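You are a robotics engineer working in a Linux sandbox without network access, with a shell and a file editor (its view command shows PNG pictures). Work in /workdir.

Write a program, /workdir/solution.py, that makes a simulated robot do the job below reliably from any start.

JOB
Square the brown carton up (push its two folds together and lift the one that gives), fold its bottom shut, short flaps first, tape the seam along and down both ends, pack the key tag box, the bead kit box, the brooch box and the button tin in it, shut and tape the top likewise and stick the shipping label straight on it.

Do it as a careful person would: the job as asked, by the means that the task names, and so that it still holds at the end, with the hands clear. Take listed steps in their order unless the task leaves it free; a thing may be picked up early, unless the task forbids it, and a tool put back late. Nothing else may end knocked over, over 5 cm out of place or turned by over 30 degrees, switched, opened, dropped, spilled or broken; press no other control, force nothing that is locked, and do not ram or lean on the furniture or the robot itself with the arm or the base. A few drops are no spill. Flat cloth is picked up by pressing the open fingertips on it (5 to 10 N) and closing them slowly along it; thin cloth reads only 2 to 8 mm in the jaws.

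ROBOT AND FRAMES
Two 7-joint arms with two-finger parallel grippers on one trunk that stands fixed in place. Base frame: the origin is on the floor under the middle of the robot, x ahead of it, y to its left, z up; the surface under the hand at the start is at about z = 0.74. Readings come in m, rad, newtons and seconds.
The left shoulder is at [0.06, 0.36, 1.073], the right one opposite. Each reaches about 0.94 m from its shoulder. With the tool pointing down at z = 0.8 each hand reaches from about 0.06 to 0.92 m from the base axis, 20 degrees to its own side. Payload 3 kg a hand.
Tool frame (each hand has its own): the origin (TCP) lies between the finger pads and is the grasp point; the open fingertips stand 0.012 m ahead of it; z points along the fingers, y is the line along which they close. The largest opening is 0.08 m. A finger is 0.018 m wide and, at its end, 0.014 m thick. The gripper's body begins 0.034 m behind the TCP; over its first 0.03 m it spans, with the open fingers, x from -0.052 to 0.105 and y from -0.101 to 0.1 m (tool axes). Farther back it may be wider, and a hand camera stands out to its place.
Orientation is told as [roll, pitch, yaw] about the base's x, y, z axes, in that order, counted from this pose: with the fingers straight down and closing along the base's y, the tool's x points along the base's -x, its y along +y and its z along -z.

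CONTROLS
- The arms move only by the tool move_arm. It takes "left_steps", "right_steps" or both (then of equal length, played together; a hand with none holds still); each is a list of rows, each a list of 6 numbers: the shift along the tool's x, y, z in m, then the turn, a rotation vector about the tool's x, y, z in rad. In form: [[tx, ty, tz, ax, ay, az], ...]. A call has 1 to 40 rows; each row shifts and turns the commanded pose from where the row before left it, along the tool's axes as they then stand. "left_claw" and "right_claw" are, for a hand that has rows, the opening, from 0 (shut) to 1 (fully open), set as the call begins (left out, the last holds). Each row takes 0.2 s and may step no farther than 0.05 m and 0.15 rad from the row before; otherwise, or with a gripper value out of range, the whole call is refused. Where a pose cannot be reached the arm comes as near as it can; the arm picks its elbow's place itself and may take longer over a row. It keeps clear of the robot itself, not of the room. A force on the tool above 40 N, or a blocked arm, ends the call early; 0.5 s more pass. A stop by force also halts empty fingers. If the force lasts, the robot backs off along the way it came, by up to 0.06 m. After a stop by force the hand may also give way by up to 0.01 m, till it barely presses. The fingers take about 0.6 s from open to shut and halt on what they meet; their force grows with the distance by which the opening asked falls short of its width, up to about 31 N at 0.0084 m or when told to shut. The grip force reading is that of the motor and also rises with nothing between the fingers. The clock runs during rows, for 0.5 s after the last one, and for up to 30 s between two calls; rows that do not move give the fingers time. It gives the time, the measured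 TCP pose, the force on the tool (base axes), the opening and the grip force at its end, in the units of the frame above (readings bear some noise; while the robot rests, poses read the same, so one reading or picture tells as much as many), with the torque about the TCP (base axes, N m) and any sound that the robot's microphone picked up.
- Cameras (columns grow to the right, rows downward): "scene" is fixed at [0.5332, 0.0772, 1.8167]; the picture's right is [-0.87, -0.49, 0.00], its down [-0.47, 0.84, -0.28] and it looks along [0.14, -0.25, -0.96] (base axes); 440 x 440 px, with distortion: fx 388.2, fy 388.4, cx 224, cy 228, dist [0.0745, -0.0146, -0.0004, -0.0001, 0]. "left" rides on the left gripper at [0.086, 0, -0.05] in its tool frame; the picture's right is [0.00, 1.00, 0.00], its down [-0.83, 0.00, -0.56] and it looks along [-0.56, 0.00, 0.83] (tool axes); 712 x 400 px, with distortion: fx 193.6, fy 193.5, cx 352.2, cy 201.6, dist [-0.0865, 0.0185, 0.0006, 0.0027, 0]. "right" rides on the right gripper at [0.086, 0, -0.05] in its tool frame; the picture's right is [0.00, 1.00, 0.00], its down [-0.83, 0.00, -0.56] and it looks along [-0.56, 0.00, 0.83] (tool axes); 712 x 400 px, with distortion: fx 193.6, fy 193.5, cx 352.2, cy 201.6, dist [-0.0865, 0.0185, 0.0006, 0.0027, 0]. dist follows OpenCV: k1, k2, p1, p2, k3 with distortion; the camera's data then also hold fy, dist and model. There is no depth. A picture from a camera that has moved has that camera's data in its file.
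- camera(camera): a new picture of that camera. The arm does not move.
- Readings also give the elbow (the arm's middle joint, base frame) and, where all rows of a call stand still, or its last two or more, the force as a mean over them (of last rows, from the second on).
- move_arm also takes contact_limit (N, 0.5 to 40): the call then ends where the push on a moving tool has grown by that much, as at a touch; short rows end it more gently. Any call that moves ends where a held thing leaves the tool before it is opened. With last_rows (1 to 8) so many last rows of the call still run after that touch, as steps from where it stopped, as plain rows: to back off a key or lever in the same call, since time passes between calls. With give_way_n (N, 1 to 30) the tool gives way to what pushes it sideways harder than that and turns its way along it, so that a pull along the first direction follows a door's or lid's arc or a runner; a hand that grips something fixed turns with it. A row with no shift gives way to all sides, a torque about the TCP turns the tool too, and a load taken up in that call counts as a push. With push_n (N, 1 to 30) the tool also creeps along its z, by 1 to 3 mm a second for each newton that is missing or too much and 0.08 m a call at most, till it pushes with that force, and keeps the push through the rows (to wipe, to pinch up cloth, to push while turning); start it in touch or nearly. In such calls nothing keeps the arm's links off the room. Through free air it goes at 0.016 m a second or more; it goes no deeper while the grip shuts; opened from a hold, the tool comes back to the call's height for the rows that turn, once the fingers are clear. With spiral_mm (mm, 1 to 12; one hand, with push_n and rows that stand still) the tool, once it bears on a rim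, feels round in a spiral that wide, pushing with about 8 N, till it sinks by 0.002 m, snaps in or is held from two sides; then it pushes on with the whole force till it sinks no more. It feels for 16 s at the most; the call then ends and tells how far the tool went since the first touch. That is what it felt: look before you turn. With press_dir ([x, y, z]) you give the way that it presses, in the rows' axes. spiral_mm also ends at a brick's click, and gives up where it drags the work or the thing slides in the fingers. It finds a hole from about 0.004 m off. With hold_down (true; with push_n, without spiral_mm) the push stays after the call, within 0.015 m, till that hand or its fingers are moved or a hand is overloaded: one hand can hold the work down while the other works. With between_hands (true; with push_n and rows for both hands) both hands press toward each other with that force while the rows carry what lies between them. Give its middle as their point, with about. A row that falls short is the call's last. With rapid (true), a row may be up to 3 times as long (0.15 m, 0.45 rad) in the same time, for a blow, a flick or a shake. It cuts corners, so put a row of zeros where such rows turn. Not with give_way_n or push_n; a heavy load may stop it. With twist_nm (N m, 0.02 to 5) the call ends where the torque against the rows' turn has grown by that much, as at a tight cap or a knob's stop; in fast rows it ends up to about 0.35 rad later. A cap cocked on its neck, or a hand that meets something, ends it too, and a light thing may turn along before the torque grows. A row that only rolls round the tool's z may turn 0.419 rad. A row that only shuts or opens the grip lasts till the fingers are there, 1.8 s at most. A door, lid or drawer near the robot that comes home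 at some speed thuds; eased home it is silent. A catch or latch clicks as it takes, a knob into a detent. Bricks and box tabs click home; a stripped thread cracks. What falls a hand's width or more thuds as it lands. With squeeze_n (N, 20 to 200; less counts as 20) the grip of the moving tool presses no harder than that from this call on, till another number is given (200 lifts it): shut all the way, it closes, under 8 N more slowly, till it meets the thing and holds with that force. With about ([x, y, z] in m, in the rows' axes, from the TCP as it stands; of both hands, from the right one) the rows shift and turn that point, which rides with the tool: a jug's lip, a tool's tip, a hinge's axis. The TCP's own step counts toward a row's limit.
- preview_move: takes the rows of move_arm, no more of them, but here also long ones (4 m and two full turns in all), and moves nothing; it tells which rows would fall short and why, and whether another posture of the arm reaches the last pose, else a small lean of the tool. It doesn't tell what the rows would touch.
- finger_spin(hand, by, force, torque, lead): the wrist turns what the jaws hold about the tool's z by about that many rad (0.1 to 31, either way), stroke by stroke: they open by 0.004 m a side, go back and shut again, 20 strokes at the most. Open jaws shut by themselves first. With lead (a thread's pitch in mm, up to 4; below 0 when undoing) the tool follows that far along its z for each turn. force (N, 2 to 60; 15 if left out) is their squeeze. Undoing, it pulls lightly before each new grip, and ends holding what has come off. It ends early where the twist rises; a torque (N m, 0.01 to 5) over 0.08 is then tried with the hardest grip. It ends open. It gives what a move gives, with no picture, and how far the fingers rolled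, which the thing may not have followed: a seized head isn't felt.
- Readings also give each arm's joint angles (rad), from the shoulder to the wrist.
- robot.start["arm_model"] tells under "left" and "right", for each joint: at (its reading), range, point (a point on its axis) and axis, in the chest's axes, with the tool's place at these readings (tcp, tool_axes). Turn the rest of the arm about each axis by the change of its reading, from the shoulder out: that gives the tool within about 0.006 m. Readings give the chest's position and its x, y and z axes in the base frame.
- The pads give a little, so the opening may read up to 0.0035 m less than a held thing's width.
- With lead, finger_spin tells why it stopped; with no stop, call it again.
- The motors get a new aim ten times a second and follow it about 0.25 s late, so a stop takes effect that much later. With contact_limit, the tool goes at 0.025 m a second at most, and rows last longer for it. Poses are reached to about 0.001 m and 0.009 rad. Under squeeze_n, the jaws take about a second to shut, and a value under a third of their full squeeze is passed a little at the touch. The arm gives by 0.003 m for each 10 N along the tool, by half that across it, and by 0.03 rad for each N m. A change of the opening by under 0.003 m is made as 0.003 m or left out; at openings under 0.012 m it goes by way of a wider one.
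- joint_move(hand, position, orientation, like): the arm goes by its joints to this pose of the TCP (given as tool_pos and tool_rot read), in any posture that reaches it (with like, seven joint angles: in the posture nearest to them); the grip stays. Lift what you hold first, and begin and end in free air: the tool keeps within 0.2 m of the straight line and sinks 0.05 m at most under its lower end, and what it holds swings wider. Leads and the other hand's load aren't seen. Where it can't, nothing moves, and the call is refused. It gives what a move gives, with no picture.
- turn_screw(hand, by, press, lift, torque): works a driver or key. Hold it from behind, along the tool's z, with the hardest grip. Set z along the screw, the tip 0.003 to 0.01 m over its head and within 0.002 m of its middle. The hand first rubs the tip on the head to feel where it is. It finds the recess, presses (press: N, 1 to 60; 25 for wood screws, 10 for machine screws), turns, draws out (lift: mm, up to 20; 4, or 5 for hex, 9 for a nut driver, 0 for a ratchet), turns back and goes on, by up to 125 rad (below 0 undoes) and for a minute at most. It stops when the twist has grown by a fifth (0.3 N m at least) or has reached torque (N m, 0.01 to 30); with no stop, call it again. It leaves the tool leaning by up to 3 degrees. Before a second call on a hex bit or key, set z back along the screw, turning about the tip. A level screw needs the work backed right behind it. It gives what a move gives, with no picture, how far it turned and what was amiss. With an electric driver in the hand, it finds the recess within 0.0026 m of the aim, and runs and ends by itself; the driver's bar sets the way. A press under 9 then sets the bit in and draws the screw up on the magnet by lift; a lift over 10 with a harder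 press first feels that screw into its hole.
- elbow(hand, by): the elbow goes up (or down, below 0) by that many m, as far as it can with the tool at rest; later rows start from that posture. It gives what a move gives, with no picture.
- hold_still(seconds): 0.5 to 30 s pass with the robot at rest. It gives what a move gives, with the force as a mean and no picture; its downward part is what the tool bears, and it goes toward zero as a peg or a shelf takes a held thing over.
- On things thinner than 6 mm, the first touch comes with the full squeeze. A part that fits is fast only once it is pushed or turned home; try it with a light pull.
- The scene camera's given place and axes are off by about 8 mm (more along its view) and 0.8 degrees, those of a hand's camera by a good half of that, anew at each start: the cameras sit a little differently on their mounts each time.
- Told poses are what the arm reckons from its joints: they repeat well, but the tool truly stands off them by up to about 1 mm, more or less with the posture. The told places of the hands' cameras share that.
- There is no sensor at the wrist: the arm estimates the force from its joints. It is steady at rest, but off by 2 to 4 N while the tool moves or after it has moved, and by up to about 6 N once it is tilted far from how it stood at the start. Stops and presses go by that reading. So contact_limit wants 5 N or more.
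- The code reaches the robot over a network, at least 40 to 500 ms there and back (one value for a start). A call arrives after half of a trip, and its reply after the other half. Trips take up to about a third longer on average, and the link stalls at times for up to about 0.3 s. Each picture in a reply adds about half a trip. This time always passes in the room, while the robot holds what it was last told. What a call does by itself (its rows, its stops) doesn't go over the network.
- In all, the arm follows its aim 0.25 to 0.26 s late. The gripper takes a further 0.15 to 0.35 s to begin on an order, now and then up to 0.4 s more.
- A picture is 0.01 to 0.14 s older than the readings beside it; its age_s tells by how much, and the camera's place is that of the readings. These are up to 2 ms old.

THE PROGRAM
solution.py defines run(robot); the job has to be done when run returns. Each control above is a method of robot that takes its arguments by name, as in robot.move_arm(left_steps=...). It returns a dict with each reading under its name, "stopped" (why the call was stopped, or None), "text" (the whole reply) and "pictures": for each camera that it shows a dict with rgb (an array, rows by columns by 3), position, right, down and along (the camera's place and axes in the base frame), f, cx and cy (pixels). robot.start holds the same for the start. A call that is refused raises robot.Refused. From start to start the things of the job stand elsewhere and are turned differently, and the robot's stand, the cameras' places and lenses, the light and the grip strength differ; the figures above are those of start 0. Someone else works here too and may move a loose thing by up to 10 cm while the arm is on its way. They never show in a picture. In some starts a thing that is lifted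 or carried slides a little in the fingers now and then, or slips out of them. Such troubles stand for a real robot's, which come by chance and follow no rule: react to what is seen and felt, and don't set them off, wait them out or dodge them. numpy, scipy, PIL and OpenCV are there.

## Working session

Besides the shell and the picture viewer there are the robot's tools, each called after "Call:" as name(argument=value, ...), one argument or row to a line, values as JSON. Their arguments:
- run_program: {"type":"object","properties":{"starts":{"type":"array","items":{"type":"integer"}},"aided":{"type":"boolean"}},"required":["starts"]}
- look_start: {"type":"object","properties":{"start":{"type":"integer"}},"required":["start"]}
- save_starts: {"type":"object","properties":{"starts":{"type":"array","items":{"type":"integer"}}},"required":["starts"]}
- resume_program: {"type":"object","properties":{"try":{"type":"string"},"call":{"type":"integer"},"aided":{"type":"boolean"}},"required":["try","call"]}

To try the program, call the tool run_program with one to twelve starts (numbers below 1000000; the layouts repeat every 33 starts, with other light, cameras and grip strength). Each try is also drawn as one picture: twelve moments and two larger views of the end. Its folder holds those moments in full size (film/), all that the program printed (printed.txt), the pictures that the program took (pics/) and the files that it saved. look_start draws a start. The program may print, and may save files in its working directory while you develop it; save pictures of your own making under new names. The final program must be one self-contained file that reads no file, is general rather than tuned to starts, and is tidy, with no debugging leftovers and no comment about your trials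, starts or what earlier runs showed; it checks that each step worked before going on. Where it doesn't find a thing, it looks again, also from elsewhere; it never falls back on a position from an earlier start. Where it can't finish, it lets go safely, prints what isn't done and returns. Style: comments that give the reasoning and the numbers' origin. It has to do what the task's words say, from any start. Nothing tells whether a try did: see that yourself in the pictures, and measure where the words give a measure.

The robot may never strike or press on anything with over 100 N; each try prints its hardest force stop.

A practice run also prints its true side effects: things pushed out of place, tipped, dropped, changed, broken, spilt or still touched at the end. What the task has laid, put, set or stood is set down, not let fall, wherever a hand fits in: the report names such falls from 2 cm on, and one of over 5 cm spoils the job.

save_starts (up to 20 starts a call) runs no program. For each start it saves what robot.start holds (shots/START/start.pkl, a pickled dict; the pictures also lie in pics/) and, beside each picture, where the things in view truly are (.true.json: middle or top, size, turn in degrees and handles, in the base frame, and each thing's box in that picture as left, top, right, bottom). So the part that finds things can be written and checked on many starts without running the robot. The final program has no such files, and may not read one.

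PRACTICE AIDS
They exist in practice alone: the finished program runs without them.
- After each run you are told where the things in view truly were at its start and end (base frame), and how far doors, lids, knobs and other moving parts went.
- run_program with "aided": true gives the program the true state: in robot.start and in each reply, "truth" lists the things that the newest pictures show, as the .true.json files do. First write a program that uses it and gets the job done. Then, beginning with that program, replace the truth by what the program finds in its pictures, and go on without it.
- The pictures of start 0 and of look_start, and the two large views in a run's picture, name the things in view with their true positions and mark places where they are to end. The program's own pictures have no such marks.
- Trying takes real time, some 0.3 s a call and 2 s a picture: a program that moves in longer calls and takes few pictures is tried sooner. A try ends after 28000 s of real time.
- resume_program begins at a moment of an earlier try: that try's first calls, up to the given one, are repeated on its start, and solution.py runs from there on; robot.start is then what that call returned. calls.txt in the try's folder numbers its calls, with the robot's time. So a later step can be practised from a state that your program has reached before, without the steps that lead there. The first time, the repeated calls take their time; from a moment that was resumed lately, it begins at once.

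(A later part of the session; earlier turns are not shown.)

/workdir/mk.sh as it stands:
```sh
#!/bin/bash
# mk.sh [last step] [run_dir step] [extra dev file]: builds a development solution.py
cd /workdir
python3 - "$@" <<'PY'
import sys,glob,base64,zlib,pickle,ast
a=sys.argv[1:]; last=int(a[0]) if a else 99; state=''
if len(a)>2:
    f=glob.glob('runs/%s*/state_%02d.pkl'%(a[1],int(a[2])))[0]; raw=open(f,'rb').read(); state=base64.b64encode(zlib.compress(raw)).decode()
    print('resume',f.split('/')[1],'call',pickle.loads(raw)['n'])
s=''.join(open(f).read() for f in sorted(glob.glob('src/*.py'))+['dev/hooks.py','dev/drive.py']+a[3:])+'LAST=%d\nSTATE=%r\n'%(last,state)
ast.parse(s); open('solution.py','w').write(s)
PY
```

View /workdir/tmp/a.png

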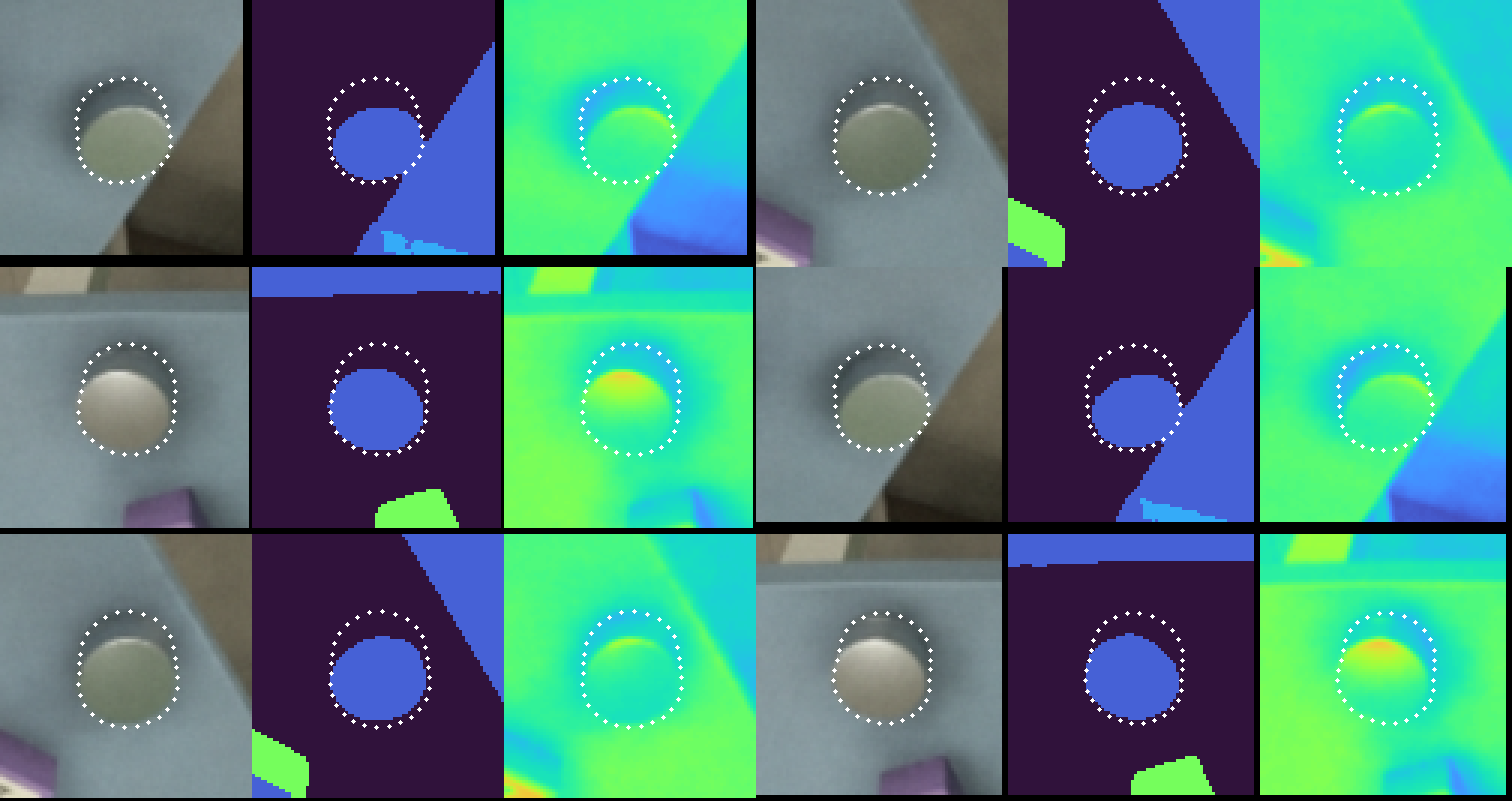

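```bash
cd /workdir; ./mk.sh
```

```text
(no output)
```

Call:
run_program(
  starts=[21,23,28,30,31,19,9,27],
  aided=true,
)

```text
start 21: the program ran to its end; ended at 1732 s after 735 calls; force stops 1, the hardest at 40 N; side effects: none; picture: runs/133_start21/film.png
truly, at the start (base frame, m): brown carton middle [0.707, -0.031, 0.742], turned -102.0 degrees; key tag box middle [0.56, 0.02, 0.754], turned -102.0 degrees; brown carton inside top [0.663, -0.022, 0.818], turned -102.0 degrees; bead kit box middle [0.631, 0.213, 0.757], turned -175.0 degrees; brooch box middle [0.744, 0.255, 0.756], turned -164.0 degrees; button tin middle [0.744, 0.151, 0.754], turned -95.0 degrees; shipping label middle [0.875, 0.167, 0.815], turned -75.0 degrees; brown carton back bottom flap middle [0.589, -0.159, 0.751], turned to 0.0 degrees (shut 90.0, open 0.0); brown carton back wall middle [0.676, -0.178, 0.751], turned to 178.0 degrees (shut 90.0, open 0.0); brown carton front bottom flap middle [0.62, -0.013, 0.742], turned to 0.0 degrees (shut 90.0, open 0.0); brown carton left bottom flap middle [0.631, 0.021, 0.748], turned to 0.0 degrees (shut 90.0, open 0.0); brown carton back top flap middle [0.763, -0.196, 0.751], turned to 0.0 degrees (shut 90.0, open 0.0); brown carton left wall middle [0.714, 0.003, 0.748], turned to 2.0 degrees (shut 90.0, open 0.0); label feeder middle [0.9, 0.173, 0.777], turned -75.0 degrees; brown carton front top flap middle [0.794, -0.049, 0.742], turned to 0.0 degrees (shut 90.0, open 0.0); brown carton left top flap middle [0.797, -0.014, 0.748], turned to 0.0 degrees (shut 90.0, open 0.0)
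truly, at the end (base frame, m): brown carton middle [0.678, -0.065, 0.866], turned 129.0 degrees; key tag box middle [0.576, 0.321, 0.754], turned 180.0 degrees; brown carton inside top [0.618, -0.113, 0.911], turned 129.0 degrees; bead kit box middle [0.631, 0.213, 0.757], turned -175.0 degrees; brooch box middle [0.744, 0.255, 0.756], turned -164.0 degrees; button tin middle [0.68, 0.32, 0.754], turned -95.0 degrees; shipping label middle [0.875, 0.167, 0.815], turned -75.0 degrees; red tape gun middle [0.686, -0.468, 0.769], turned 150.0 degrees; brown carton left wall middle [0.687, -0.198, 0.866], turned to 88.1 degrees (shut 90.0, open 0.0); brown carton left top flap middle [0.676, -0.184, 0.786], turned to 27.8 degrees (shut 90.0, open 0.0); brown carton left bottom flap middle [0.664, -0.168, 0.913], turned to 90.0 degrees (shut 90.0, open 0.0); brown carton back wall middle [0.555, -0.158, 0.866], turned to 91.9 degrees (shut 90.0, open 0.0); brown carton back top flap middle [0.555, -0.157, 0.778], turned to 0.4 degrees (shut 90.0, open 0.0); brown carton back bottom flap middle [0.585, -0.134, 0.917], turned to 90.3 degrees (shut 90.0, open 0.0); brown carton front bottom flap middle [0.648, -0.089, 0.917], turned to 90.3 degrees (shut 90.0, open 0.0); brown carton front top flap middle [0.678, -0.065, 0.778], turned to -0.0 degrees (shut 90.0, open 0.0)
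truly, parts that move: brown carton back bottom flap turns from 90 (shut) to 0 (open) degrees: 0 at the start, -1.4 to 90.3 on the way, 90.3 at the end; brown carton back wall turns from 90 (shut) to 0 (open) degrees: 178 at the start, 45 to 178 on the way, 91.9 at the end; brown carton front bottom flap turns from 90 (shut) to 0 (open) degrees: 0 at the start, 0 to 90.3 on the way, 90.3 at the end; brown carton left bottom flap turns from 90 (shut) to 0 (open) degrees: 0 at the start, 0 to 149.4 on the way, 90 at the end; brown carton back top flap turns from 90 (shut) to 0 (open) degrees: 0 at the start, -0.5 to 3 on the way, 0.4 at the end; brown carton left wall turns from 90 (shut) to 0 (open) degrees: 2 at the start, 2 to 135 on the way, 88.1 at the end; brown carton front top flap turns from 90 (shut) to 0 (open) degrees: 0 at the start, -0.9 to 2.1 on the way, -0 at the end; brown carton left top flap turns from 90 (shut) to 0 (open) degrees: 0 at the start, 0 to 27.8 on the way, 27.8 at the end
Trouble in squaring the carton up: stopped in row 8 (right hand): the force on the tool passed its limit at 40
Trouble in taping the bottom: what was held has left the hand
Trouble in taping the bottom: the right hand feels nothing where the carton should be
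Trouble in taping the bottom: the tape gun does not come back to its place
GAVE UP taping the bottom Trouble('the tape gun does not come back to its place')

start 23: the program ran to its end; ended at 1734 s after 738 calls; force stops 0; side effects: none; picture: runs/133_start23/film.png
truly, at the start (base frame, m): brown carton middle [0.61, -0.097, 0.742], turned -107.0 degrees; key tag box middle [0.517, 0.303, 0.754], turned 15.0 degrees; brown carton inside top [0.567, -0.083, 0.818], turned -107.0 degrees; bead kit box middle [0.518, 0.179, 0.757], turned -78.0 degrees; brooch box middle [0.663, 0.306, 0.756], turned 27.0 degrees; button tin middle [0.591, 0.084, 0.754], turned -167.0 degrees; shipping label middle [0.687, 0.12, 0.815], turned -74.0 degrees; brown carton back bottom flap middle [0.481, -0.214, 0.751], turned to 0.0 degrees (shut 90.0, open 0.0); brown carton front bottom flap middle [0.525, -0.07, 0.742], turned to 0.0 degrees (shut 90.0, open 0.0); brown carton back wall middle [0.566, -0.24, 0.751], turned to 178.0 degrees (shut 90.0, open 0.0); brown carton left bottom flap middle [0.539, -0.038, 0.748], turned to 0.0 degrees (shut 90.0, open 0.0); brown carton left wall middle [0.62, -0.063, 0.748], turned to 2.0 degrees (shut 90.0, open 0.0); brown carton back top flap middle [0.651, -0.266, 0.751], turned to 0.0 degrees (shut 90.0, open 0.0); brown carton front top flap middle [0.695, -0.123, 0.742], turned to 0.0 degrees (shut 90.0, open 0.0); brown carton left top flap middle [0.701, -0.088, 0.748], turned to 0.0 degrees (shut 90.0, open 0.0); label feeder middle [0.712, 0.127, 0.777], turned -74.0 degrees
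truly, at the end (base frame, m): brown carton middle [0.628, -0.079, 0.792], turned -39.0 degrees; shipping label middle [0.556, -0.16, 0.845], turned -130.0 degrees
truly, parts that move: brown carton back bottom flap turns from 90 (shut) to 0 (open) degrees: 0 at the start, -1.4 to 90.3 on the way, 90 at the end; brown carton front bottom flap turns from 90 (shut) to 0 (open) degrees: 0 at the start, 0 to 90.3 on the way, 90 at the end; brown carton back wall turns from 90 (shut) to 0 (open) degrees: 178 at the start, 45 to 178 on the way, 90.8 at the end; brown carton left bottom flap turns from 90 (shut) to 0 (open) degrees: 0 at the start, 0 to 148.8 on the way, 89.7 at the end; brown carton left wall turns from 90 (shut) to 0 (open) degrees: 2 at the start, 2 to 135 on the way, 89.2 at the end; brown carton back top flap turns from 90 (shut) to 0 (open) degrees: 0 at the start, -0.5 to 90.3 on the way, 90.2 at the end; brown carton front top flap turns from 90 (shut) to 0 (open) degrees: 0 at the start, -126.7 to 90.4 on the way, 90.2 at the end; brown carton left top flap turns from 90 (shut) to 0 (open) degrees: 0 at the start, -0.6 to 143.6 on the way, 89.9 at the end

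start 28: the program ran to its end; ended at 1759 s after 798 calls; force stops 1, the hardest at 40 N; side effects: none; picture: runs/133_start28/film.png
truly, at the start (base frame, m): brown carton middle [0.755, -0.244, 0.742], turned -84.0 degrees; key tag box middle [0.609, -0.012, 0.754], turned 138.0 degrees; brown carton inside top [0.711, -0.248, 0.818], turned -84.0 degrees; bead kit box middle [0.638, 0.109, 0.757], turned -98.0 degrees; brooch box middle [0.73, 0.141, 0.756], turned -125.0 degrees; button tin middle [0.732, -0.053, 0.754], turned -153.0 degrees; shipping label middle [0.855, 0.085, 0.815], turned -119.0 degrees; brown carton back bottom flap middle [0.682, -0.402, 0.751], turned to 0.0 degrees (shut 90.0, open 0.0); brown carton front bottom flap middle [0.667, -0.253, 0.742], turned to 0.0 degrees (shut 90.0, open 0.0); brown carton left bottom flap middle [0.667, -0.217, 0.748], turned to 0.0 degrees (shut 90.0, open 0.0); label feeder middle [0.878, 0.072, 0.777], turned -119.0 degrees; brown carton back wall middle [0.771, -0.393, 0.751], turned to 178.0 degrees (shut 90.0, open 0.0); brown carton left wall middle [0.752, -0.209, 0.748], turned to 2.0 degrees (shut 90.0, open 0.0); brown carton back top flap middle [0.859, -0.384, 0.751], turned to 0.0 degrees (shut 90.0, open 0.0)
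truly, at the end (base frame, m): brown carton middle [0.666, -0.078, 0.792], turned -39.0 degrees; shipping label middle [0.593, -0.161, 0.845], turned -128.0 degrees
truly, parts that move: brown carton back bottom flap turns from 90 (shut) to 0 (open) degrees: 0 at the start, -0.5 to 90.3 on the way, 90 at the end; brown carton front bottom flap turns from 90 (shut) to 0 (open) degrees: 0 at the start, -0.1 to 90.3 on the way, 90 at the end; brown carton left bottom flap turns from 90 (shut) to 0 (open) degrees: 0 at the start, 0 to 152.8 on the way, 89.7 at the end; brown carton back wall turns from 90 (shut) to 0 (open) degrees: 178 at the start, 45 to 178 on the way, 90.6 at the end; brown carton left wall turns from 90 (shut) to 0 (open) degrees: 2 at the start, 2 to 135 on the way, 89.4 at the end; brown carton back top flap turns from 90 (shut) to 0 (open) degrees: 0 at the start, -1.2 to 90.4 on the way, 90.2 at the end; brown carton right bottom flap turns from 90 (shut) to 0 (open) degrees: -0 at the start, -0.1 to 150 on the way, 89.7 at the end; brown carton front top flap turns from 90 (shut) to 0 (open) degrees: 0 at the start, -125.6 to 90.4 on the way, 90.2 at the end
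Trouble in squaring the carton up: stopped in row 8 (right hand): the force on the tool passed its limit at 40
Trouble in taping the top: the right hand feels nothing where the carton should be

start 30: the program ran to its end; ended at 1649 s after 770 calls; force stops 1, the hardest at 40 N; side effects: none; picture: runs/133_start30/film.png
truly, at the start (base frame, m): brown carton middle [0.741, -0.207, 0.742], turned -92.0 degrees; key tag box middle [0.555, 0.058, 0.754], turned -12.0 degrees; brown carton inside top [0.696, -0.206, 0.818], turned -92.0 degrees; bead kit box middle [0.488, 0.217, 0.757], turned 62.0 degrees; brooch box middle [0.672, 0.095, 0.756], turned -162.0 degrees; button tin middle [0.511, -0.102, 0.754], turned -38.0 degrees; shipping label middle [0.802, 0.032, 0.815], turned -115.0 degrees; label feeder middle [0.826, 0.021, 0.777], turned -115.0 degrees; brown carton front bottom flap middle [0.652, -0.205, 0.742], turned to 0.0 degrees (shut 90.0, open 0.0); brown carton left bottom flap middle [0.657, -0.17, 0.748], turned to 0.0 degrees (shut 90.0, open 0.0); brown carton back bottom flap middle [0.647, -0.354, 0.751], turned to 0.0 degrees (shut 90.0, open 0.0); brown carton left wall middle [0.742, -0.172, 0.748], turned to 2.0 degrees (shut 90.0, open 0.0); brown carton back wall middle [0.736, -0.357, 0.751], turned to 178.0 degrees (shut 90.0, open 0.0)
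truly, at the end (base frame, m): brown carton middle [0.623, -0.077, 0.792], turned -39.0 degrees; shipping label middle [0.56, -0.168, 0.845], turned -129.0 degrees
truly, parts that move: brown carton front bottom flap turns from 90 (shut) to 0 (open) degrees: 0 at the start, 0 to 90.3 on the way, 90 at the end; brown carton left bottom flap turns from 90 (shut) to 0 (open) degrees: 0 at the start, 0 to 149.6 on the way, 89.7 at the end; brown carton back bottom flap turns from 90 (shut) to 0 (open) degrees: 0 at the start, -1.3 to 90.3 on the way, 90 at the end; brown carton left wall turns from 90 (shut) to 0 (open) degrees: 2 at the start, 2 to 135 on the way, 89.7 at the end; brown carton back wall turns from 90 (shut) to 0 (open) degrees: 178 at the start, 45 to 178 on the way, 90.3 at the end; brown carton right bottom flap turns from 90 (shut) to 0 (open) degrees: -0 at the start, -0 to 146.3 on the way, 89.7 at the end; brown carton back top flap turns from 90 (shut) to 0 (open) degrees: 0 at the start, -0.7 to 90.3 on the way, 90.2 at the end; brown carton front top flap turns from 90 (shut) to 0 (open) degrees: 0 at the start, -127.1 to 90.3 on the way, 90.1 at the end
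Trouble in making room: stopped in row 1 (left hand): the force on the tool passed its limit at 40 N (the read

start 31: the program ran to its end; ended at 1652 s after 762 calls; force stops 0; side effects: none; picture: runs/133_start31/film.png
truly, at the start (base frame, m): brown carton middle [0.633, -0.201, 0.742], turned -91.0 degrees; key tag box middle [0.527, 0.025, 0.754], turned 155.0 degrees; brown carton inside top [0.588, -0.2, 0.818], turned -91.0 degrees; bead kit box middle [0.646, -0.035, 0.757], turned -170.0 degrees; brooch box middle [0.589, 0.158, 0.756], turned 76.0 degrees; button tin middle [0.512, 0.135, 0.754], turned -170.0 degrees; shipping label middle [0.772, 0.032, 0.815], turned -118.0 degrees; brown carton back wall middle [0.63, -0.35, 0.751], turned to 178.0 degrees (shut 90.0, open 0.0); brown carton back bottom flap middle [0.542, -0.349, 0.751], turned to 0.0 degrees (shut 90.0, open 0.0); brown carton left wall middle [0.634, -0.166, 0.748], turned to 2.0 degrees (shut 90.0, open 0.0); brown carton back top flap middle [0.719, -0.352, 0.751], turned to 0.0 degrees (shut 90.0, open 0.0); brown carton front bottom flap middle [0.544, -0.199, 0.742], turned to 0.0 degrees (shut 90.0, open 0.0); brown carton left bottom flap middle [0.549, -0.164, 0.748], turned to 0.0 degrees (shut 90.0, open 0.0); brown carton front top flap middle [0.722, -0.202, 0.742], turned to 0.0 degrees (shut 90.0, open 0.0); brown carton left top flap middle [0.718, -0.167, 0.748], turned to 0.0 degrees (shut 90.0, open 0.0); label feeder middle [0.795, 0.02, 0.777], turned -118.0 degrees
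truly, at the end (base frame, m): brown carton middle [0.625, -0.08, 0.792], turned -39.0 degrees; shipping label middle [0.555, -0.161, 0.845], turned -128.0 degrees
truly, parts that move: brown carton back wall turns from 90 (shut) to 0 (open) degrees: 178 at the start, 45 to 178 on the way, 89.9 at the end; brown carton back bottom flap turns from 90 (shut) to 0 (open) degrees: 0 at the start, -1.4 to 90.3 on the way, 90 at the end; brown carton left wall turns from 90 (shut) to 0 (open) degrees: 2 at the start, 2 to 135 on the way, 90.1 at the end; brown carton back top flap turns from 90 (shut) to 0 (open) degrees: 0 at the start, -1.4 to 90.3 on the way, 90.3 at the end; brown carton front bottom flap turns from 90 (shut) to 0 (open) degrees: 0 at the start, 0 to 90.3 on the way, 90 at the end; brown carton left bottom flap turns from 90 (shut) to 0 (open) degrees: 0 at the start, 0 to 149.4 on the way, 89.7 at the end; brown carton front top flap turns from 90 (shut) to 0 (open) degrees: 0 at the start, -127.5 to 90.4 on the way, 90.2 at the end; brown carton left top flap turns from 90 (shut) to 0 (open) degrees: 0 at the start, -0.3 to 146.4 on the way, 90 at the end

start 19: the program ran to its end; ended at 2945 s after 1219 calls; force stops 0; side effects: none; picture: runs/133_start19/film.png
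truly, at the start (base frame, m): brown carton middle [0.616, -0.253, 0.742], turned -77.0 degrees; key tag box middle [0.531, -0.008, 0.754], turned -65.0 degrees; brown carton inside top [0.572, -0.263, 0.818], turned -77.0 degrees; bead kit box middle [0.541, 0.203, 0.757], turned -135.0 degrees; brooch box middle [0.617, 0.103, 0.756], turned -2.0 degrees; button tin middle [0.64, -0.046, 0.754], turned -79.0 degrees; shipping label middle [0.82, -0.062, 0.815], turned -71.0 degrees; brown carton left bottom flap middle [0.525, -0.238, 0.748], turned to 0.0 degrees (shut 90.0, open 0.0); brown carton front bottom flap middle [0.529, -0.273, 0.742], turned to 0.0 degrees (shut 90.0, open 0.0); brown carton back bottom flap middle [0.563, -0.419, 0.751], turned to 0.0 degrees (shut 90.0, open 0.0); brown carton left wall middle [0.608, -0.219, 0.748], turned to 2.0 degrees (shut 90.0, open 0.0); brown carton back wall middle [0.65, -0.399, 0.751], turned to 178.0 degrees (shut 90.0, open 0.0); label feeder middle [0.844, -0.053, 0.777], turned -71.0 degrees; brown carton left top flap middle [0.69, -0.199, 0.748], turned to 0.0 degrees (shut 90.0, open 0.0); brown carton front top flap middle [0.702, -0.233, 0.742], turned to 0.0 degrees (shut 90.0, open 0.0); brown carton back top flap middle [0.736, -0.378, 0.751], turned to 0.0 degrees (shut 90.0, open 0.0)
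truly, at the end (base frame, m): brown carton middle [0.568, -0.133, 0.793], turned -39.0 degrees; shipping label middle [0.493, -0.218, 0.845], turned -129.0 degrees
truly, parts that move: brown carton left bottom flap turns from 90 (shut) to 0 (open) degrees: 0 at the start, -0.1 to 150.1 on the way, 89.7 at the end; brown carton front bottom flap turns from 90 (shut) to 0 (open) degrees: 0 at the start, -0.1 to 90.3 on the way, 90 at the end; brown carton back bottom flap turns from 90 (shut) to 0 (open) degrees: 0 at the start, -1 to 90.3 on the way, 90 at the end; brown carton left wall turns from 90 (shut) to 0 (open) degrees: 2 at the start, 2 to 135 on the way, 88.8 at the end; brown carton back wall turns from 90 (shut) to 0 (open) degrees: 178 at the start, 45 to 178 on the way, 91.2 at the end; brown carton left top flap turns from 90 (shut) to 0 (open) degrees: 0 at the start, -0.5 to 147.2 on the way, 89.9 at the end; brown carton front top flap turns from 90 (shut) to 0 (open) degrees: 0 at the start, -126.1 to 90.4 on the way, 90.2 at the end; brown carton back top flap turns from 90 (shut) to 0 (open) degrees: 0 at the start, -0.4 to 90.3 on the way, 90.2 at the end
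Trouble in taping the bottom: what was held has left the hand
Trouble in taping the bottom: what was held has left the hand
Trouble in packing: the brooch box is not in the hand
Trouble in taping the top: what was held has left the hand
Trouble in taping the top: the tape gun does not come back to its place

start 9: the program ran to its end; ended at 649 s after 249 calls; force stops 0; side effects: none; picture: runs/133_start9/film.png
truly, at the start (base frame, m): brown carton middle [0.622, -0.173, 0.742], turned 17.0 degrees; key tag box middle [0.607, 0.346, 0.754], turned -96.0 degrees; brown carton inside top [0.635, -0.215, 0.818], turned 17.0 degrees; bead kit box middle [0.54, 0.166, 0.757], turned 138.0 degrees; brooch box middle [0.694, 0.132, 0.756], turned 110.0 degrees; button tin middle [0.498, -0.017, 0.754], turned 19.0 degrees; shipping label middle [0.781, 0.131, 0.815], turned -94.0 degrees; brown carton left wall middle [0.589, -0.183, 0.748], turned to 2.0 degrees (shut 90.0, open 0.0); brown carton left bottom flap middle [0.613, -0.264, 0.748], turned to 0.0 degrees (shut 90.0, open 0.0); brown carton left top flap middle [0.564, -0.101, 0.748], turned to 0.0 degrees (shut 90.0, open 0.0); brown carton front bottom flap middle [0.648, -0.258, 0.742], turned to 0.0 degrees (shut 90.0, open 0.0); brown carton front top flap middle [0.597, -0.088, 0.742], turned to 0.0 degrees (shut 90.0, open 0.0); label feeder middle [0.807, 0.129, 0.777], turned -94.0 degrees; brown carton back top flap middle [0.741, -0.045, 0.751], turned to 0.0 degrees (shut 90.0, open 0.0); brown carton back wall middle [0.766, -0.13, 0.751], turned to 178.0 degrees (shut 90.0, open 0.0); red tape gun middle [0.641, -0.468, 0.769], turned 16.0 degrees
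truly, at the end (base frame, m): key tag box middle [0.607, 0.346, 0.754], turned -96.0 degrees; brown carton inside top [0.635, -0.215, 0.818], turned 17.0 degrees; bead kit box middle [0.524, 0.361, 0.757], turned 180.0 degrees; brooch box middle [0.642, 0.176, 0.756], turned 110.0 degrees; button tin middle [0.48, 0.26, 0.754], turned 21.0 degrees; shipping label middle [0.781, 0.131, 0.815], turned -94.0 degrees; brown carton left wall middle [0.589, -0.183, 0.748], turned to 2.0 degrees (shut 90.0, open 0.0); brown carton left bottom flap middle [0.613, -0.264, 0.748], turned to 0.0 degrees (shut 90.0, open 0.0); brown carton left top flap middle [0.564, -0.101, 0.748], turned to 0.0 degrees (shut 90.0, open 0.0); brown carton front bottom flap middle [0.648, -0.258, 0.742], turned to 0.0 degrees (shut 90.0, open 0.0); brown carton front top flap middle [0.597, -0.088, 0.742], turned to 0.0 degrees (shut 90.0, open 0.0); brown carton back wall middle [0.766, -0.13, 0.751], turned to 178.0 degrees (shut 90.0, open 0.0); brown carton back bottom flap middle [0.791, -0.215, 0.751], turned to 0.0 degrees (shut 90.0, open 0.0); brown carton back top flap middle [0.741, -0.045, 0.751], turned to 0.0 degrees (shut 90.0, open 0.0); red tape gun middle [0.641, -0.468, 0.769], turned 16.0 degrees
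truly, parts that move: brown carton left wall turns from 90 (shut) to 0 (open) degrees: 2 at the start, 2 to 2 on the way, 2 at the end; brown carton left bottom flap turns from 90 (shut) to 0 (open) degrees: 0 at the start, 0 to 0 on the way, 0 at the end; brown carton left top flap turns from 90 (shut) to 0 (open) degrees: 0 at the start, 0 to 0 on the way, 0 at the end; brown carton front bottom flap turns from 90 (shut) to 0 (open) degrees: 0 at the start, 0 to 0 on the way, 0 at the end; brown carton front top flap turns from 90 (shut) to 0 (open) degrees: 0 at the start, 0 to 0 on the way, 0 at the end; brown carton back top flap turns from 90 (shut) to 0 (open) degrees: 0 at the start, 0 to 0 on the way, 0 at the end; brown carton back wall turns from 90 (shut) to 0 (open) degrees: 178 at the start, 178 to 178 on the way, 178 at the end; brown carton right top flap turns from 90 (shut) to 0 (open) degrees: -0 at the start, -0 to -0 on the way, -0 at the end
Trouble in making room: the brooch box is not to be seen
Trouble in making room: the brooch box is not to be seen
GAVE UP making room Trouble('the brooch box is not to be seen')

start 27: the program ran to its end; ended at 2555 s after 1089 calls; force stops 0; side effects: none; picture: runs/133_start27/film.png
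truly, at the start (base frame, m): brown carton middle [0.554, -0.038, 0.742], turned -96.0 degrees; key tag box middle [0.443, 0.172, 0.754], turned -3.0 degrees; brown carton inside top [0.509, -0.034, 0.818], turned -96.0 degrees; bead kit box middle [0.438, 0.326, 0.757], turned -143.0 degrees; brooch box middle [0.577, 0.305, 0.756], turned 28.0 degrees; button tin middle [0.574, 0.139, 0.754], turned -33.0 degrees; shipping label middle [0.734, 0.165, 0.815], turned -109.0 degrees; brown carton left bottom flap middle [0.473, 0.005, 0.748], turned to 0.0 degrees (shut 90.0, open 0.0); brown carton front bottom flap middle [0.465, -0.029, 0.742], turned to 0.0 degrees (shut 90.0, open 0.0); brown carton left wall middle [0.557, -0.003, 0.748], turned to 2.0 degrees (shut 90.0, open 0.0); brown carton back bottom flap middle [0.451, -0.178, 0.751], turned to 0.0 degrees (shut 90.0, open 0.0); brown carton back wall middle [0.539, -0.187, 0.751], turned to 178.0 degrees (shut 90.0, open 0.0); brown carton left top flap middle [0.642, -0.012, 0.748], turned to 0.0 degrees (shut 90.0, open 0.0); brown carton front top flap middle [0.642, -0.047, 0.742], turned to 0.0 degrees (shut 90.0, open 0.0); brown carton back top flap middle [0.627, -0.196, 0.751], turned to 0.0 degrees (shut 90.0, open 0.0); label feeder middle [0.759, 0.157, 0.777], turned -109.0 degrees
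truly, at the end (base frame, m): brown carton middle [0.628, -0.078, 0.792], turned -38.0 degrees; shipping label middle [0.563, -0.169, 0.845], turned -128.0 degrees
truly, parts that move: brown carton left bottom flap turns from 90 (shut) to 0 (open) degrees: 0 at the start, 0 to 152.4 on the way, 89.7 at the end; brown carton front bottom flap turns from 90 (shut) to 0 (open) degrees: 0 at the start, -0.2 to 90.3 on the way, 90 at the end; brown carton left wall turns from 90 (shut) to 0 (open) degrees: 2 at the start, 2 to 135 on the way, 89.7 at the end; brown carton back bottom flap turns from 90 (shut) to 0 (open) degrees: 0 at the start, -0.9 to 90.3 on the way, 90 at the end; brown carton back wall turns from 90 (shut) to 0 (open) degrees: 178 at the start, 45 to 178 on the way, 90.3 at the end; brown carton left top flap turns from 90 (shut) to 0 (open) degrees: 0 at the start, 0 to 147.5 on the way, 89.9 at the end; brown carton front top flap turns from 90 (shut) to 0 (open) degrees: 0 at the start, -126.8 to 90.3 on the way, 90.2 at the end; brown carton back top flap turns from 90 (shut) to 0 (open) degrees: 0 at the start, -1.2 to 90.3 on the way, 90.2 at the end
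Trouble in making room: what was held has left the hand
Trouble in taping the bottom: what was held has left the hand
Trouble in taping the bottom: what was held has left the hand
Trouble in taping the bottom: what was held has left the hand
Trouble in packing: what was held has left the hand
```

```bash
cd /workdir; grep -n "STEP\|SEE.*good\|FAILED\|SEE.*fallen" runs/133_start9/log.txt | sed 's/ q\[[^]]*\]//g' | cut -c1-190 | tail -32
```

```text
1:STEP 0 looking at the table call 0 t0 site [0.62 -0.11]
16:  SEE#19 good bead kit box at [0.54 0.167 -42.542] e -0.2 0.9 -0.5 s0.85
17:  SEE#19 good brooch box at [0.695 0.132 20.135] e 0.7 0.2 0.1 s0.70
18:  SEE#19 good key tag box at [0.607 0.347 -94.75] e -0.4 0.6 1.2 s0.69
19:  SEE#19 good button tin at [0.498 -0.016 -91.29] e -0.2 1.2 0.0 s0.98
23:STEP 1 making room call 19 t38 site [0.62 -0.11]
29:  SEE#25 good button tin at [0.497 -0.016 -88.687] e -0.9 0.6 -0.0 s1.00
41:  SEE#37 good bead kit box at [0.54 0.167 -42.426] e 0.1 1.1 -0.4 s0.99
64:  SEE#62 fallen brooch box [0.552 -0.33 0.822] x [0.21 0.94 0.27] z [0.08 -0.3 0.95] s0.74 true ([0.642, 0.176, 0.756], 110.0, 0)
74:  SEE#74 fallen brooch box [0.632 0.154 0.76] x [0.65 0.64 -0.41] z [0.3 0.29 0.91] s0.50 true ([0.642, 0.176, 0.756], 110.0, 0)
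82:  SEE#84 fallen brooch box [0.55 -0.321 0.827] x [0.97 -0.18 -0.14] z [0.09 -0.28 0.96] s0.74 true ([0.642, 0.176, 0.756], 110.0, 0)
90:  SEE#94 fallen brooch box [0.627 0.148 0.76] x [0.61 -0.79 -0.01] z [0.32 0.23 0.92] s0.50 true ([0.642, 0.176, 0.756], 110.0, 0)
98:  SEE#104 fallen brooch box [0.55 -0.315 0.828] x [0.98 -0.07 -0.18] z [0.15 -0.31 0.94] s0.69 true ([0.642, 0.176, 0.756], 110.0, 0)
109:  SEE#117 fallen brooch box [0.632 0.154 0.759] x [0.63 0.68 -0.37] z [0.3 0.23 0.93] s0.64 true ([0.642, 0.176, 0.756], 110.0, 0)
110:FAILED making room Trouble('the brooch box is not to be seen') locate:1205 < settle:1523 < draw_out:1511 < put_aside:1470 < make_room:1339
120:  SEE#129 fallen brooch box [0.553 -0.337 0.82] x [0.9 -0.38 -0.22] z [0.11 -0.3 0.95] s0.77 true ([0.642, 0.176, 0.756], 110.0, 0)
129:  SEE#140 fallen brooch box [0.631 0.154 0.759] x [0.65 0.65 -0.39] z [0.31 0.24 0.92] s0.50 true ([0.642, 0.176, 0.756], 110.0, 0)
137:  SEE#150 fallen brooch box [0.556 -0.316 0.827] x [0.99 0.1 -0.1] z [0.13 -0.3 0.95] s0.71 true ([0.642, 0.176, 0.756], 110.0, 0)
146:  SEE#161 fallen brooch box [0.632 0.155 0.758] x [0.61 0.69 -0.39] z [0.3 0.26 0.92] s0.55 true ([0.642, 0.176, 0.756], 110.0, 0)
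154:  SEE#171 fallen brooch box [0.552 -0.344 0.819] x [0.85 -0.47 -0.25] z [-0.1 0.32 -0.94] s0.76 true ([0.642, 0.176, 0.756], 110.0, 0)
163:  SEE#182 fallen brooch box [0.633 0.156 0.757] x [0.59 -0.8 0.08] z [0.28 0.3 0.91] s0.45 true ([0.642, 0.176, 0.756], 110.0, 0)
164:FAILED making room Trouble('the brooch box is not to be seen') locate:1205 < settle:1523 < make_room:1328 < watched:2199
175:  SEE#195 fallen brooch box [0.558 -0.345 0.817] x [0.79 0.6 0.12] z [-0.09 0.31 -0.95] s0.72 true ([0.642, 0.176, 0.756], 110.0, 0)
185:  SEE#207 fallen brooch box [0.628 0.149 0.761] x [0.61 0.68 -0.4] z [0.29 0.28 0.91] s0.52 true ([0.642, 0.176, 0.756], 110.0, 0)
193:  SEE#217 fallen brooch box [0.55 -0.339 0.821] x [0.91 -0.34 -0.22] z [0.11 -0.32 0.94] s0.74 true ([0.642, 0.176, 0.756], 110.0, 0)
202:  SEE#228 fallen brooch box [0.631 0.155 0.758] x [0.64 0.65 -0.4] z [0.31 0.26 0.91] s0.45 true ([0.642, 0.176, 0.756], 110.0, 0)
210:  SEE#238 fallen brooch box [0.551 -0.334 0.822] x [0.19 0.94 0.29] z [0.11 -0.31 0.94] s0.71 true ([0.642, 0.176, 0.756], 110.0, 0)
218:  SEE#248 fallen brooch box [0.631 0.157 0.759] x [0.93 -0.24 -0.27] z [0.34 0.27 0.9] s0.45 true ([0.642, 0.176, 0.756], 110.0, 0)
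219:FAILED making room Trouble('the brooch box is not to be seen') locate:1205 < settle:1523 < make_room:1328 < watched:2199
```

```bash
cd /workdir; sed -n '/STEP 5/,$p' runs/133_start21/log.txt | grep -n "STEP\|SEE\|FAILED\|PLAN\|TRUTH\|INHAND\|REFUSED\|heard" | sed 's/ q\[[^]]*\]//g' | cut -c1-200 | head -70
```

```text
1:STEP 5 taping the bottom call 172 t379 site [0.62 -0.11]
15:  SEE#185 box at [0.614 -0.114 -53.142] skew -1 flaps [83 83 46 46] e -0.9 -1.3 1.4 s0.56 true z0.866 [88 89 45 46] walls [90 90 90]
24:  SEE#194 gun at [0.843 -0.467 12.5] e -0.5 1.4 1.5 s0.78
30:FAILED taping the bottom Slipped('what was held has left the hand') arrive:305 < move:290 < take_gun:1778 < tape:1751 < watched:2199
31:  TRUTH#200  bbf=85 bw=91 fbf=84 ftf=1 lbf=89 ltf=0 lw=89 rbf=90 carton [0.552, -0.157, 0.867] yaw -52.0 tilt 90 gun [0.833, -0.521, 0.769] yaw 26.0 tilt 0
39:  SEE#209 box at [0.617 -0.109 -50.335] skew 0 flaps [85 83 53 52] e 0.4 -1.2 0.9 s0.61 true z0.866 [88 89 53 52] walls [88 92 88]
50:  SEE#222 fallen [0.833 -0.521 0.767] ypr [27 -1 -2] s0.63 true ([0.833, -0.521, 0.769], 26.0, 0)
59:  SEE#233 fallen [0.833 -0.519 0.767] ypr [27 -0 -1] s0.72 true ([0.833, -0.521, 0.769], 26.0, 0)
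60:  PLAN grip [-0.045 -0.016 0] z [-0 0 -1] laid ypr [-0 0 0]
80:  SEE#255 fallen [0.841 -0.465 0.768] ypr [13 -1 -2] s0.70 true ([0.841, -0.466, 0.769], 12.0, 0)
85:  SEE#261 box at [0.617 -0.109 -50.291] skew 0 flaps [85 84 53 54] e 0.6 -1.1 1.0 s0.63 true z0.866 [88 89 53 52] walls [88 92 88]
94:  SEE#268 gun at [0.84 -0.465 13.056] e -1.0 0.9 1.1 s0.78
101:  INHAND#275 before [1.8 0.4 -1.3] tilt 90 told 89.6
109:#283 t622  R [0.802 -0.333 0.988] F[4.9 -4.4 -5.9] w0.0221 >> heard: rip, rip
114:#288 t631  R [0.723 -0.236 1.105] F[1.9 0.1 2.9] w0.0221 >> heard: rip
115:#289 t635  R [0.649 -0.147 1.105] F[2.4 -1.6 -2.2] w0.0221 >> heard: rip, rip
116:#290 t638  R [0.696 -0.205 1.201] F[-0.3 0.1 -4.9] w0.0221 >> heard: snap
117:  INHAND#291 after [1.6 0.5 -2] tilt 90 told 90.0
129:  SEE#304 box at [0.616 -0.107 -50.198] skew 0 flaps [88 87 91 92] e -0.2 0.4 0.7 s0.55 true z0.866 [90 90 90 90] walls [88 92 88]
146:  SEE#320 box at [0.616 -0.106 -122.535] skew 1 flaps [89 89 89 91] e -0.1 0.7 1.3 s0.69 true z0.866 [90 90 90 90] walls [88 92 88]
160:  SEE#335 box at [0.617 -0.108 -34.576] skew 0 flaps [88 87 93 92] e -0.5 -0.7 0.4 s0.56 true z0.866 [90 90 90 90] walls [88 92 88]
173:  SEE#349 box at [0.616 -0.11 -50.906] skew 1 flaps [87 85 92 94] e -0.6 0.1 1.5 s0.59 true z0.866 [90 90 90 90] walls [88 92 88]
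181:  SEE#357 gun at [0.842 -0.464 13.151] e -0.4 1.0 1.2 s0.77
188:  INHAND#364 before [1.8 -0.6 -1.4] tilt 90 told 89.7
198:FAILED taping the bottom Trouble('the right hand feels nothing where the carton should be') feel:1233 < run_tape:1796 < run_tape:2178 < tape:1752 < watched:2199
199:  TRUTH#374  bbf=90 bw=92 fbf=90 ftf=-0 lbf=90 rbf=90 rtf=0 rw=88 carton [0.677, -0.064, 0.867] yaw 129.0 tilt 90 gun [0.717, -0.268, 0.828] yaw 143.0 tilt 86
210:  SEE#386 box at [0.616 -0.111 -50.777] skew 0 flaps [87 85 91 94] e -0.4 0.4 1.6 s0.53 true z0.866 [90 90 90 90] walls [88 92 88]
222:  SEE#400 fallen [0.882 -0.431 0.785] ypr [136 -21 -92] s0.78 true ([0.882, -0.431, 0.789], 134.0, 90)
223:  PLAN none
241:  SEE#420 fallen [0.782 -0.469 0.764] ypr [106 -4 178] s0.71 true ([0.78, -0.469, 0.767], 106.0, 176)
242:  PLAN none
260:  SEE#440 fallen [0.694 -0.486 0.764] ypr [118 -3 177] s0.67 true ([0.693, -0.488, 0.767], 119.0, 176)
261:  PLAN none
278:  SEE#459 fallen NONE s0.32 true ([0.773, -0.469, 0.767], 119.0, 176)
287:  SEE#470 fallen [0.773 -0.468 0.764] ypr [120 -4 176] s0.61 true ([0.773, -0.469, 0.767], 119.0, 176)
288:  PLAN none
306:  SEE#490 fallen [0.684 -0.488 0.763] ypr [126 -3 177] s0.66 true ([0.683, -0.49, 0.767], 127.0, 176)
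307:  PLAN none
323:  SEE#508 fallen NONE s0.36 true ([0.752, -0.479, 0.767], 126.0, 175)
332:  SEE#519 fallen [0.748 -0.484 0.763] ypr [124 -3 176] s0.53 true ([0.747, -0.487, 0.767], 125.0, 176)
333:  PLAN none
350:  SEE#538 fallen [0.663 -0.474 0.766] ypr [149 0 177] s0.61 true ([0.664, -0.475, 0.769], 150.0, 180)
351:  PLAN none
367:  SEE#556 fallen [0.759 -0.488 0.765] ypr [145 -3 176] s0.68 true ([0.759, -0.489, 0.767], 145.0, 176)
368:  PLAN none
377:FAILED taping the bottom Trouble('the tape gun does not come back to its place') fetch_gun:1852 < tape:1738 < watched:2199
378:  TRUTH#565  bbf=90 btf=0 bw=92 fbf=90 ftf=-0 lbf=90 ltf=28 lw=88 carton [0.678, -0.065, 0.866] yaw 129.0 tilt 90 gun [0.665, -0.473, 0.769] yaw 147.0 tilt 180
385:  SEE#573 box at [0.614 -0.109 -50.859] skew 2 flaps [90 84 92 90] e -2.9 2.6 1.5 s0.52 true z0.866 [90 90 90 90] walls [88 92 88]
396:  SEE#586 fallen [0.665 -0.472 0.766] ypr [146 0 178] s0.55 true ([0.665, -0.473, 0.769], 147.0, 180)
405:  SEE#597 fallen [0.665 -0.472 0.767] ypr [147 -0 179] s0.61 true ([0.665, -0.473, 0.769], 147.0, 180)
406:  PLAN none
422:  SEE#615 fallen [0.763 -0.491 0.765] ypr [147 -3 177] s0.67 true ([0.763, -0.492, 0.767], 147.0, 176)
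423:  PLAN none
440:  SEE#634 fallen [0.672 -0.472 0.765] ypr [148 -3 176] s0.66 true ([0.673, -0.473, 0.767], 149.0, 176)
441:  PLAN none
456:  SEE#651 fallen [0.769 -0.495 0.765] ypr [147 -3 177] s0.69 true ([0.769, -0.495, 0.767], 147.0, 176)
457:  PLAN none
474:  SEE#670 fallen [0.677 -0.471 0.765] ypr [148 -4 177] s0.65 true ([0.677, -0.472, 0.767], 149.0, 176)
475:  PLAN none
492:  SEE#689 fallen [0.773 -0.496 0.765] ypr [148 -3 177] s0.69 true ([0.774, -0.497, 0.767], 148.0, 176)
493:  PLAN none
510:  SEE#708 fallen [0.68 -0.472 0.765] ypr [148 -4 177] s0.65 true ([0.68, -0.473, 0.767], 149.0, 176)
511:  PLAN none
527:  SEE#726 fallen [0.773 -0.499 0.765] ypr [144 -3 177] s0.67 true ([0.774, -0.5, 0.767], 145.0, 176)
528:  PLAN none
537:FAILED taping the bottom Trouble('the tape gun does not come back to its place') fetch_gun:1852 < tape:1738 < watched:2199
538:  TRUTH#735  bbf=90 btf=0 bw=92 fbf=90 ftf=-0 lbf=90 ltf=28 lw=88 carton [0.678, -0.065, 0.866] yaw 129.0 tilt 90 gun [0.686, -0.468, 0.769] yaw 150.0 tilt 179
```

```bash
cd /workdir; grep -n "^#3[67][0-9] \|^#37[0-9] \|^#38[0-3] \|TRUTH#374" runs/133_start21/log.txt | cut -c1-220; echo; grep -B14 -A12 "feels nothing" runs/133_start28/log.txt | cut -c1-200 | sed 's/ q\[[^]]*\]//g'
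```

```text
352:#360 t782  R [0.806 -0.49 0.77] F[0.6 -0.7 3.6] w0.0221 q[-0.83 1.19 0.73 1.5 -1.03 0.36 -3.06] 
353:#361 t784  R [0.806 -0.49 0.799] F[0.2 -1.2 -5.7] w0.0221 q[-0.86 1.13 0.76 1.54 -1.01 0.38 -3.06] 
354:#362 t792  R [0.789 -0.383 1.076] F[-0.3 2.5 -5.7] w0.0221 q[-0.87 0.84 0.96 1.36 0.31 1.17 -0.91] 
355:#363 t794  R [0.827 -0.371 1.075] F[1 -0.4 -5.4] w0.0221 q[-0.96 0.94 1.1 1.52 0.65 0.78 -0.76] 
357:#365 t797  R [0.812 -0.353 0.952] F[8.4 -6.6 18.7] w0.0242 q[-0.95 1.12 1.07 1.61 0.68 0.66 -0.98] 
358:#366 t798  R [0.812 -0.353 0.952] F[8.5 -6.2 18.5] w0.0242 q[-0.95 1.12 1.07 1.61 0.68 0.66 -0.98] 
359:#367 t799  R [0.81 -0.351 0.953] F[11.1 -6.5 23] w0.0242 q[-0.96 1.11 1.07 1.62 0.68 0.65 -0.99] 
360:#368 t800  R [0.806 -0.346 0.95] F[7.3 -5.4 17] w0.0240 q[-0.96 1.11 1.08 1.64 0.69 0.64 -0.99] 
361:#369 t802  R [0.803 -0.342 0.949] F[6.6 -5.3 14.2] w0.0238 q[-0.96 1.11 1.08 1.65 0.7 0.64 -1] 
362:#370 t803  R [0.801 -0.339 0.948] F[5.6 -3.8 10.7] w0.0238 q[-0.97 1.11 1.09 1.66 0.7 0.62 -1] 
363:#371 t804  R [0.798 -0.335 0.948] F[5.2 -4.1 10.6] w0.0238 q[-0.97 1.1 1.09 1.68 0.7 0.62 -1.01] 
364:#372 t805  R [0.795 -0.331 0.947] F[5.5 -4.7 11.7] w0.0237 q[-0.98 1.1 1.1 1.69 0.71 0.61 -1.02] 
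365:#373 t806  R [0.793 -0.33 0.947] F[7.2 -3.4 13.8] w0.0237 q[-0.98 1.1 1.1 1.71 0.72 0.6 -1.03] 
367:  TRUTH#374  bbf=90 bw=92 fbf=90 ftf=-0 lbf=90 rbf=90 rtf=0 rw=88 carton [0.677, -0.064, 0.867] yaw 129.0 tilt 90 gun [0.717, -0.268, 0.828] yaw 143.0 tilt 86
368:#375 t809  R [0.793 -0.33 1.027] F[3.4 0.7 -5.5] w0.0253 q[-1.02 0.96 1.16 1.73 0.74 0.64 -0.92] 
369:#376 t812  R [0.791 -0.383 1.076] F[0.6 0.9 -1.2] w0.0000 q[-0.88 0.86 0.98 1.36 0.32 1.16 -0.88] >> stopped in row 9 (right hand): the held thing left the tool; the commanded pose is now the measured one
370:#377 t813  L [0.557 -0.039 0.934] F[0 2.9 1.3] w0.0798 q[-0.7 1.25 1.37 2.14 -2.04 0.6 -2.24] 
371:#378 t815  L [0.544 -0.022 1.015] F[0.6 3 -2.3] w0.0798 q[-0.82 1.15 1.53 2.23 -1.82 0.63 -2.33] 
372:#379 t816  R [0.791 -0.383 1.076] F[0.2 0.8 -0.1] w0.0141 q[-0.88 0.86 0.98 1.36 0.32 1.16 -0.88] 
373:#380 t819  R [0.787 -0.407 1.153] F[1.9 0.9 -0.6] w0.0141 q[-0.89 0.81 0.99 1.22 0.32 1.32 -0.81] 
374:#381 t826  L [0.511 0.039 1.18] F[-1 1.6 -3] w0.0798 q[-1.04 0.83 1.98 2.07 -0.82 1.17 0.22] 
375:#382 t826  R [0.715 -0.385 1.152] F[1.9 0.8 -2.4] w0.0141 q[-1.16 0.56 1.13 1.64 0.5 1.2 -0.93] 
376:#383 t828 joint_move R [0.616 -0.294 1.18] F[1.9 -0.8 0.5] w0.0141 q[-1.51 0.45 1.74 1.85 -0.11 1.29 -1.32] 

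#588 t1296  R [0.789 -0.654 0.799] F[-0.7 0.1 -4.7] w0.0219 
#589 t1305  R [0.817 -0.379 1.05] F[-1 1.4 -5] w0.0219 
  INHAND#590 before [1 -0.1 -0.7] tilt 90 told 90.3
#591 t1308  R [0.8 -0.356 0.867] F[-1.7 0.9 -5.1] w0.0219 
#592 t1309  R [0.8 -0.356 0.868] F[-1.5 1.2 -5.2] w0.0219 
#593 t1310  R [0.798 -0.353 0.867] F[-1.5 1.4 -5.2] w0.0219 
#594 t1311  R [0.796 -0.349 0.867] F[-1.2 1.1 -5.1] w0.0219 
#595 t1312  R [0.793 -0.347 0.868] F[-0.5 -0.3 -5] w0.0219 
#596 t1314  R [0.792 -0.346 0.868] F[1.3 -3.3 -4.8] w0.0219 >> heard: rip
#597 t1315  R [0.79 -0.343 0.868] F[0.9 -2.6 -4.5] w0.0219 
#598 t1316  R [0.789 -0.341 0.867] F[0.9 -2 -4.2] w0.0219 
#599 t1318  R [0.788 -0.338 0.868] F[1.1 -2.1 -4.1] w0.0219 
#600 t1319  R [0.786 -0.337 0.867] F[1 -2.3 -4] w0.0219 
#601 t1320  R [0.784 -0.335 0.867] F[1 -1.8 -4.4] w0.0219 
FAILED taping the top Trouble('the right hand feels nothing where the carton should be') feel:1233 < run_tape:1796 < run_tape:2178 < tape:1752 < watched:2199
  TRUTH#602  btf=88 bw=90 ftf=88 lbf=90 ltf=90 lw=90 rtf=92 rw=90 carton [0.55, -0.141, 0.792] yaw 126.0 tilt 90 gun [0.771, -0.314, 0.83] yaw 126.0 tilt 90
#603 t1322  R [0.784 -0.335 0.946] F[-0.8 2.1 -4.6] w0.0219 >> heard: snap, rip
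#604 t1330  R [0.787 -0.653 1.038] F[-0.3 0.2 -4.8] w0.0219 >> heard: snap
#605 t1333  R [0.788 -0.653 0.783] F[-0.1 0.2 -3.8] w0.0219 
#606 t1336  R [0.788 -0.653 0.77] F[-0.6 0.2 -1.7] w0.0219 >> stopped in row 7 (right hand): the force on the tool changed by as much as was asked; the commanded pos
#607 t1337  R [0.788 -0.653 0.77] F[-2 0.3 4.4] w0.0359 
#608 t1340  R [0.787 -0.651 0.919] F[-0.8 -0.7 0] w0.0500 
#609 t1340  L [0.568 -0.034 0.864] F[0.9 0 9.5] w0.0799 
#610 t1343  L [0.554 -0.016 0.941] F[0.9 0.4 0.4] w0.0797 
#611 t1344  R [0.787 -0.651 0.919] F[-1.2 -0.8 0.2] w0.0640 
#612 t1347  R [0.775 -0.659 1.005] F[-0.1 0.2 -1.2] w0.0640 
#613 t1349  L [0.555 -0.018 1.096] F[1.1 -1 0.6] w0.0797 
```

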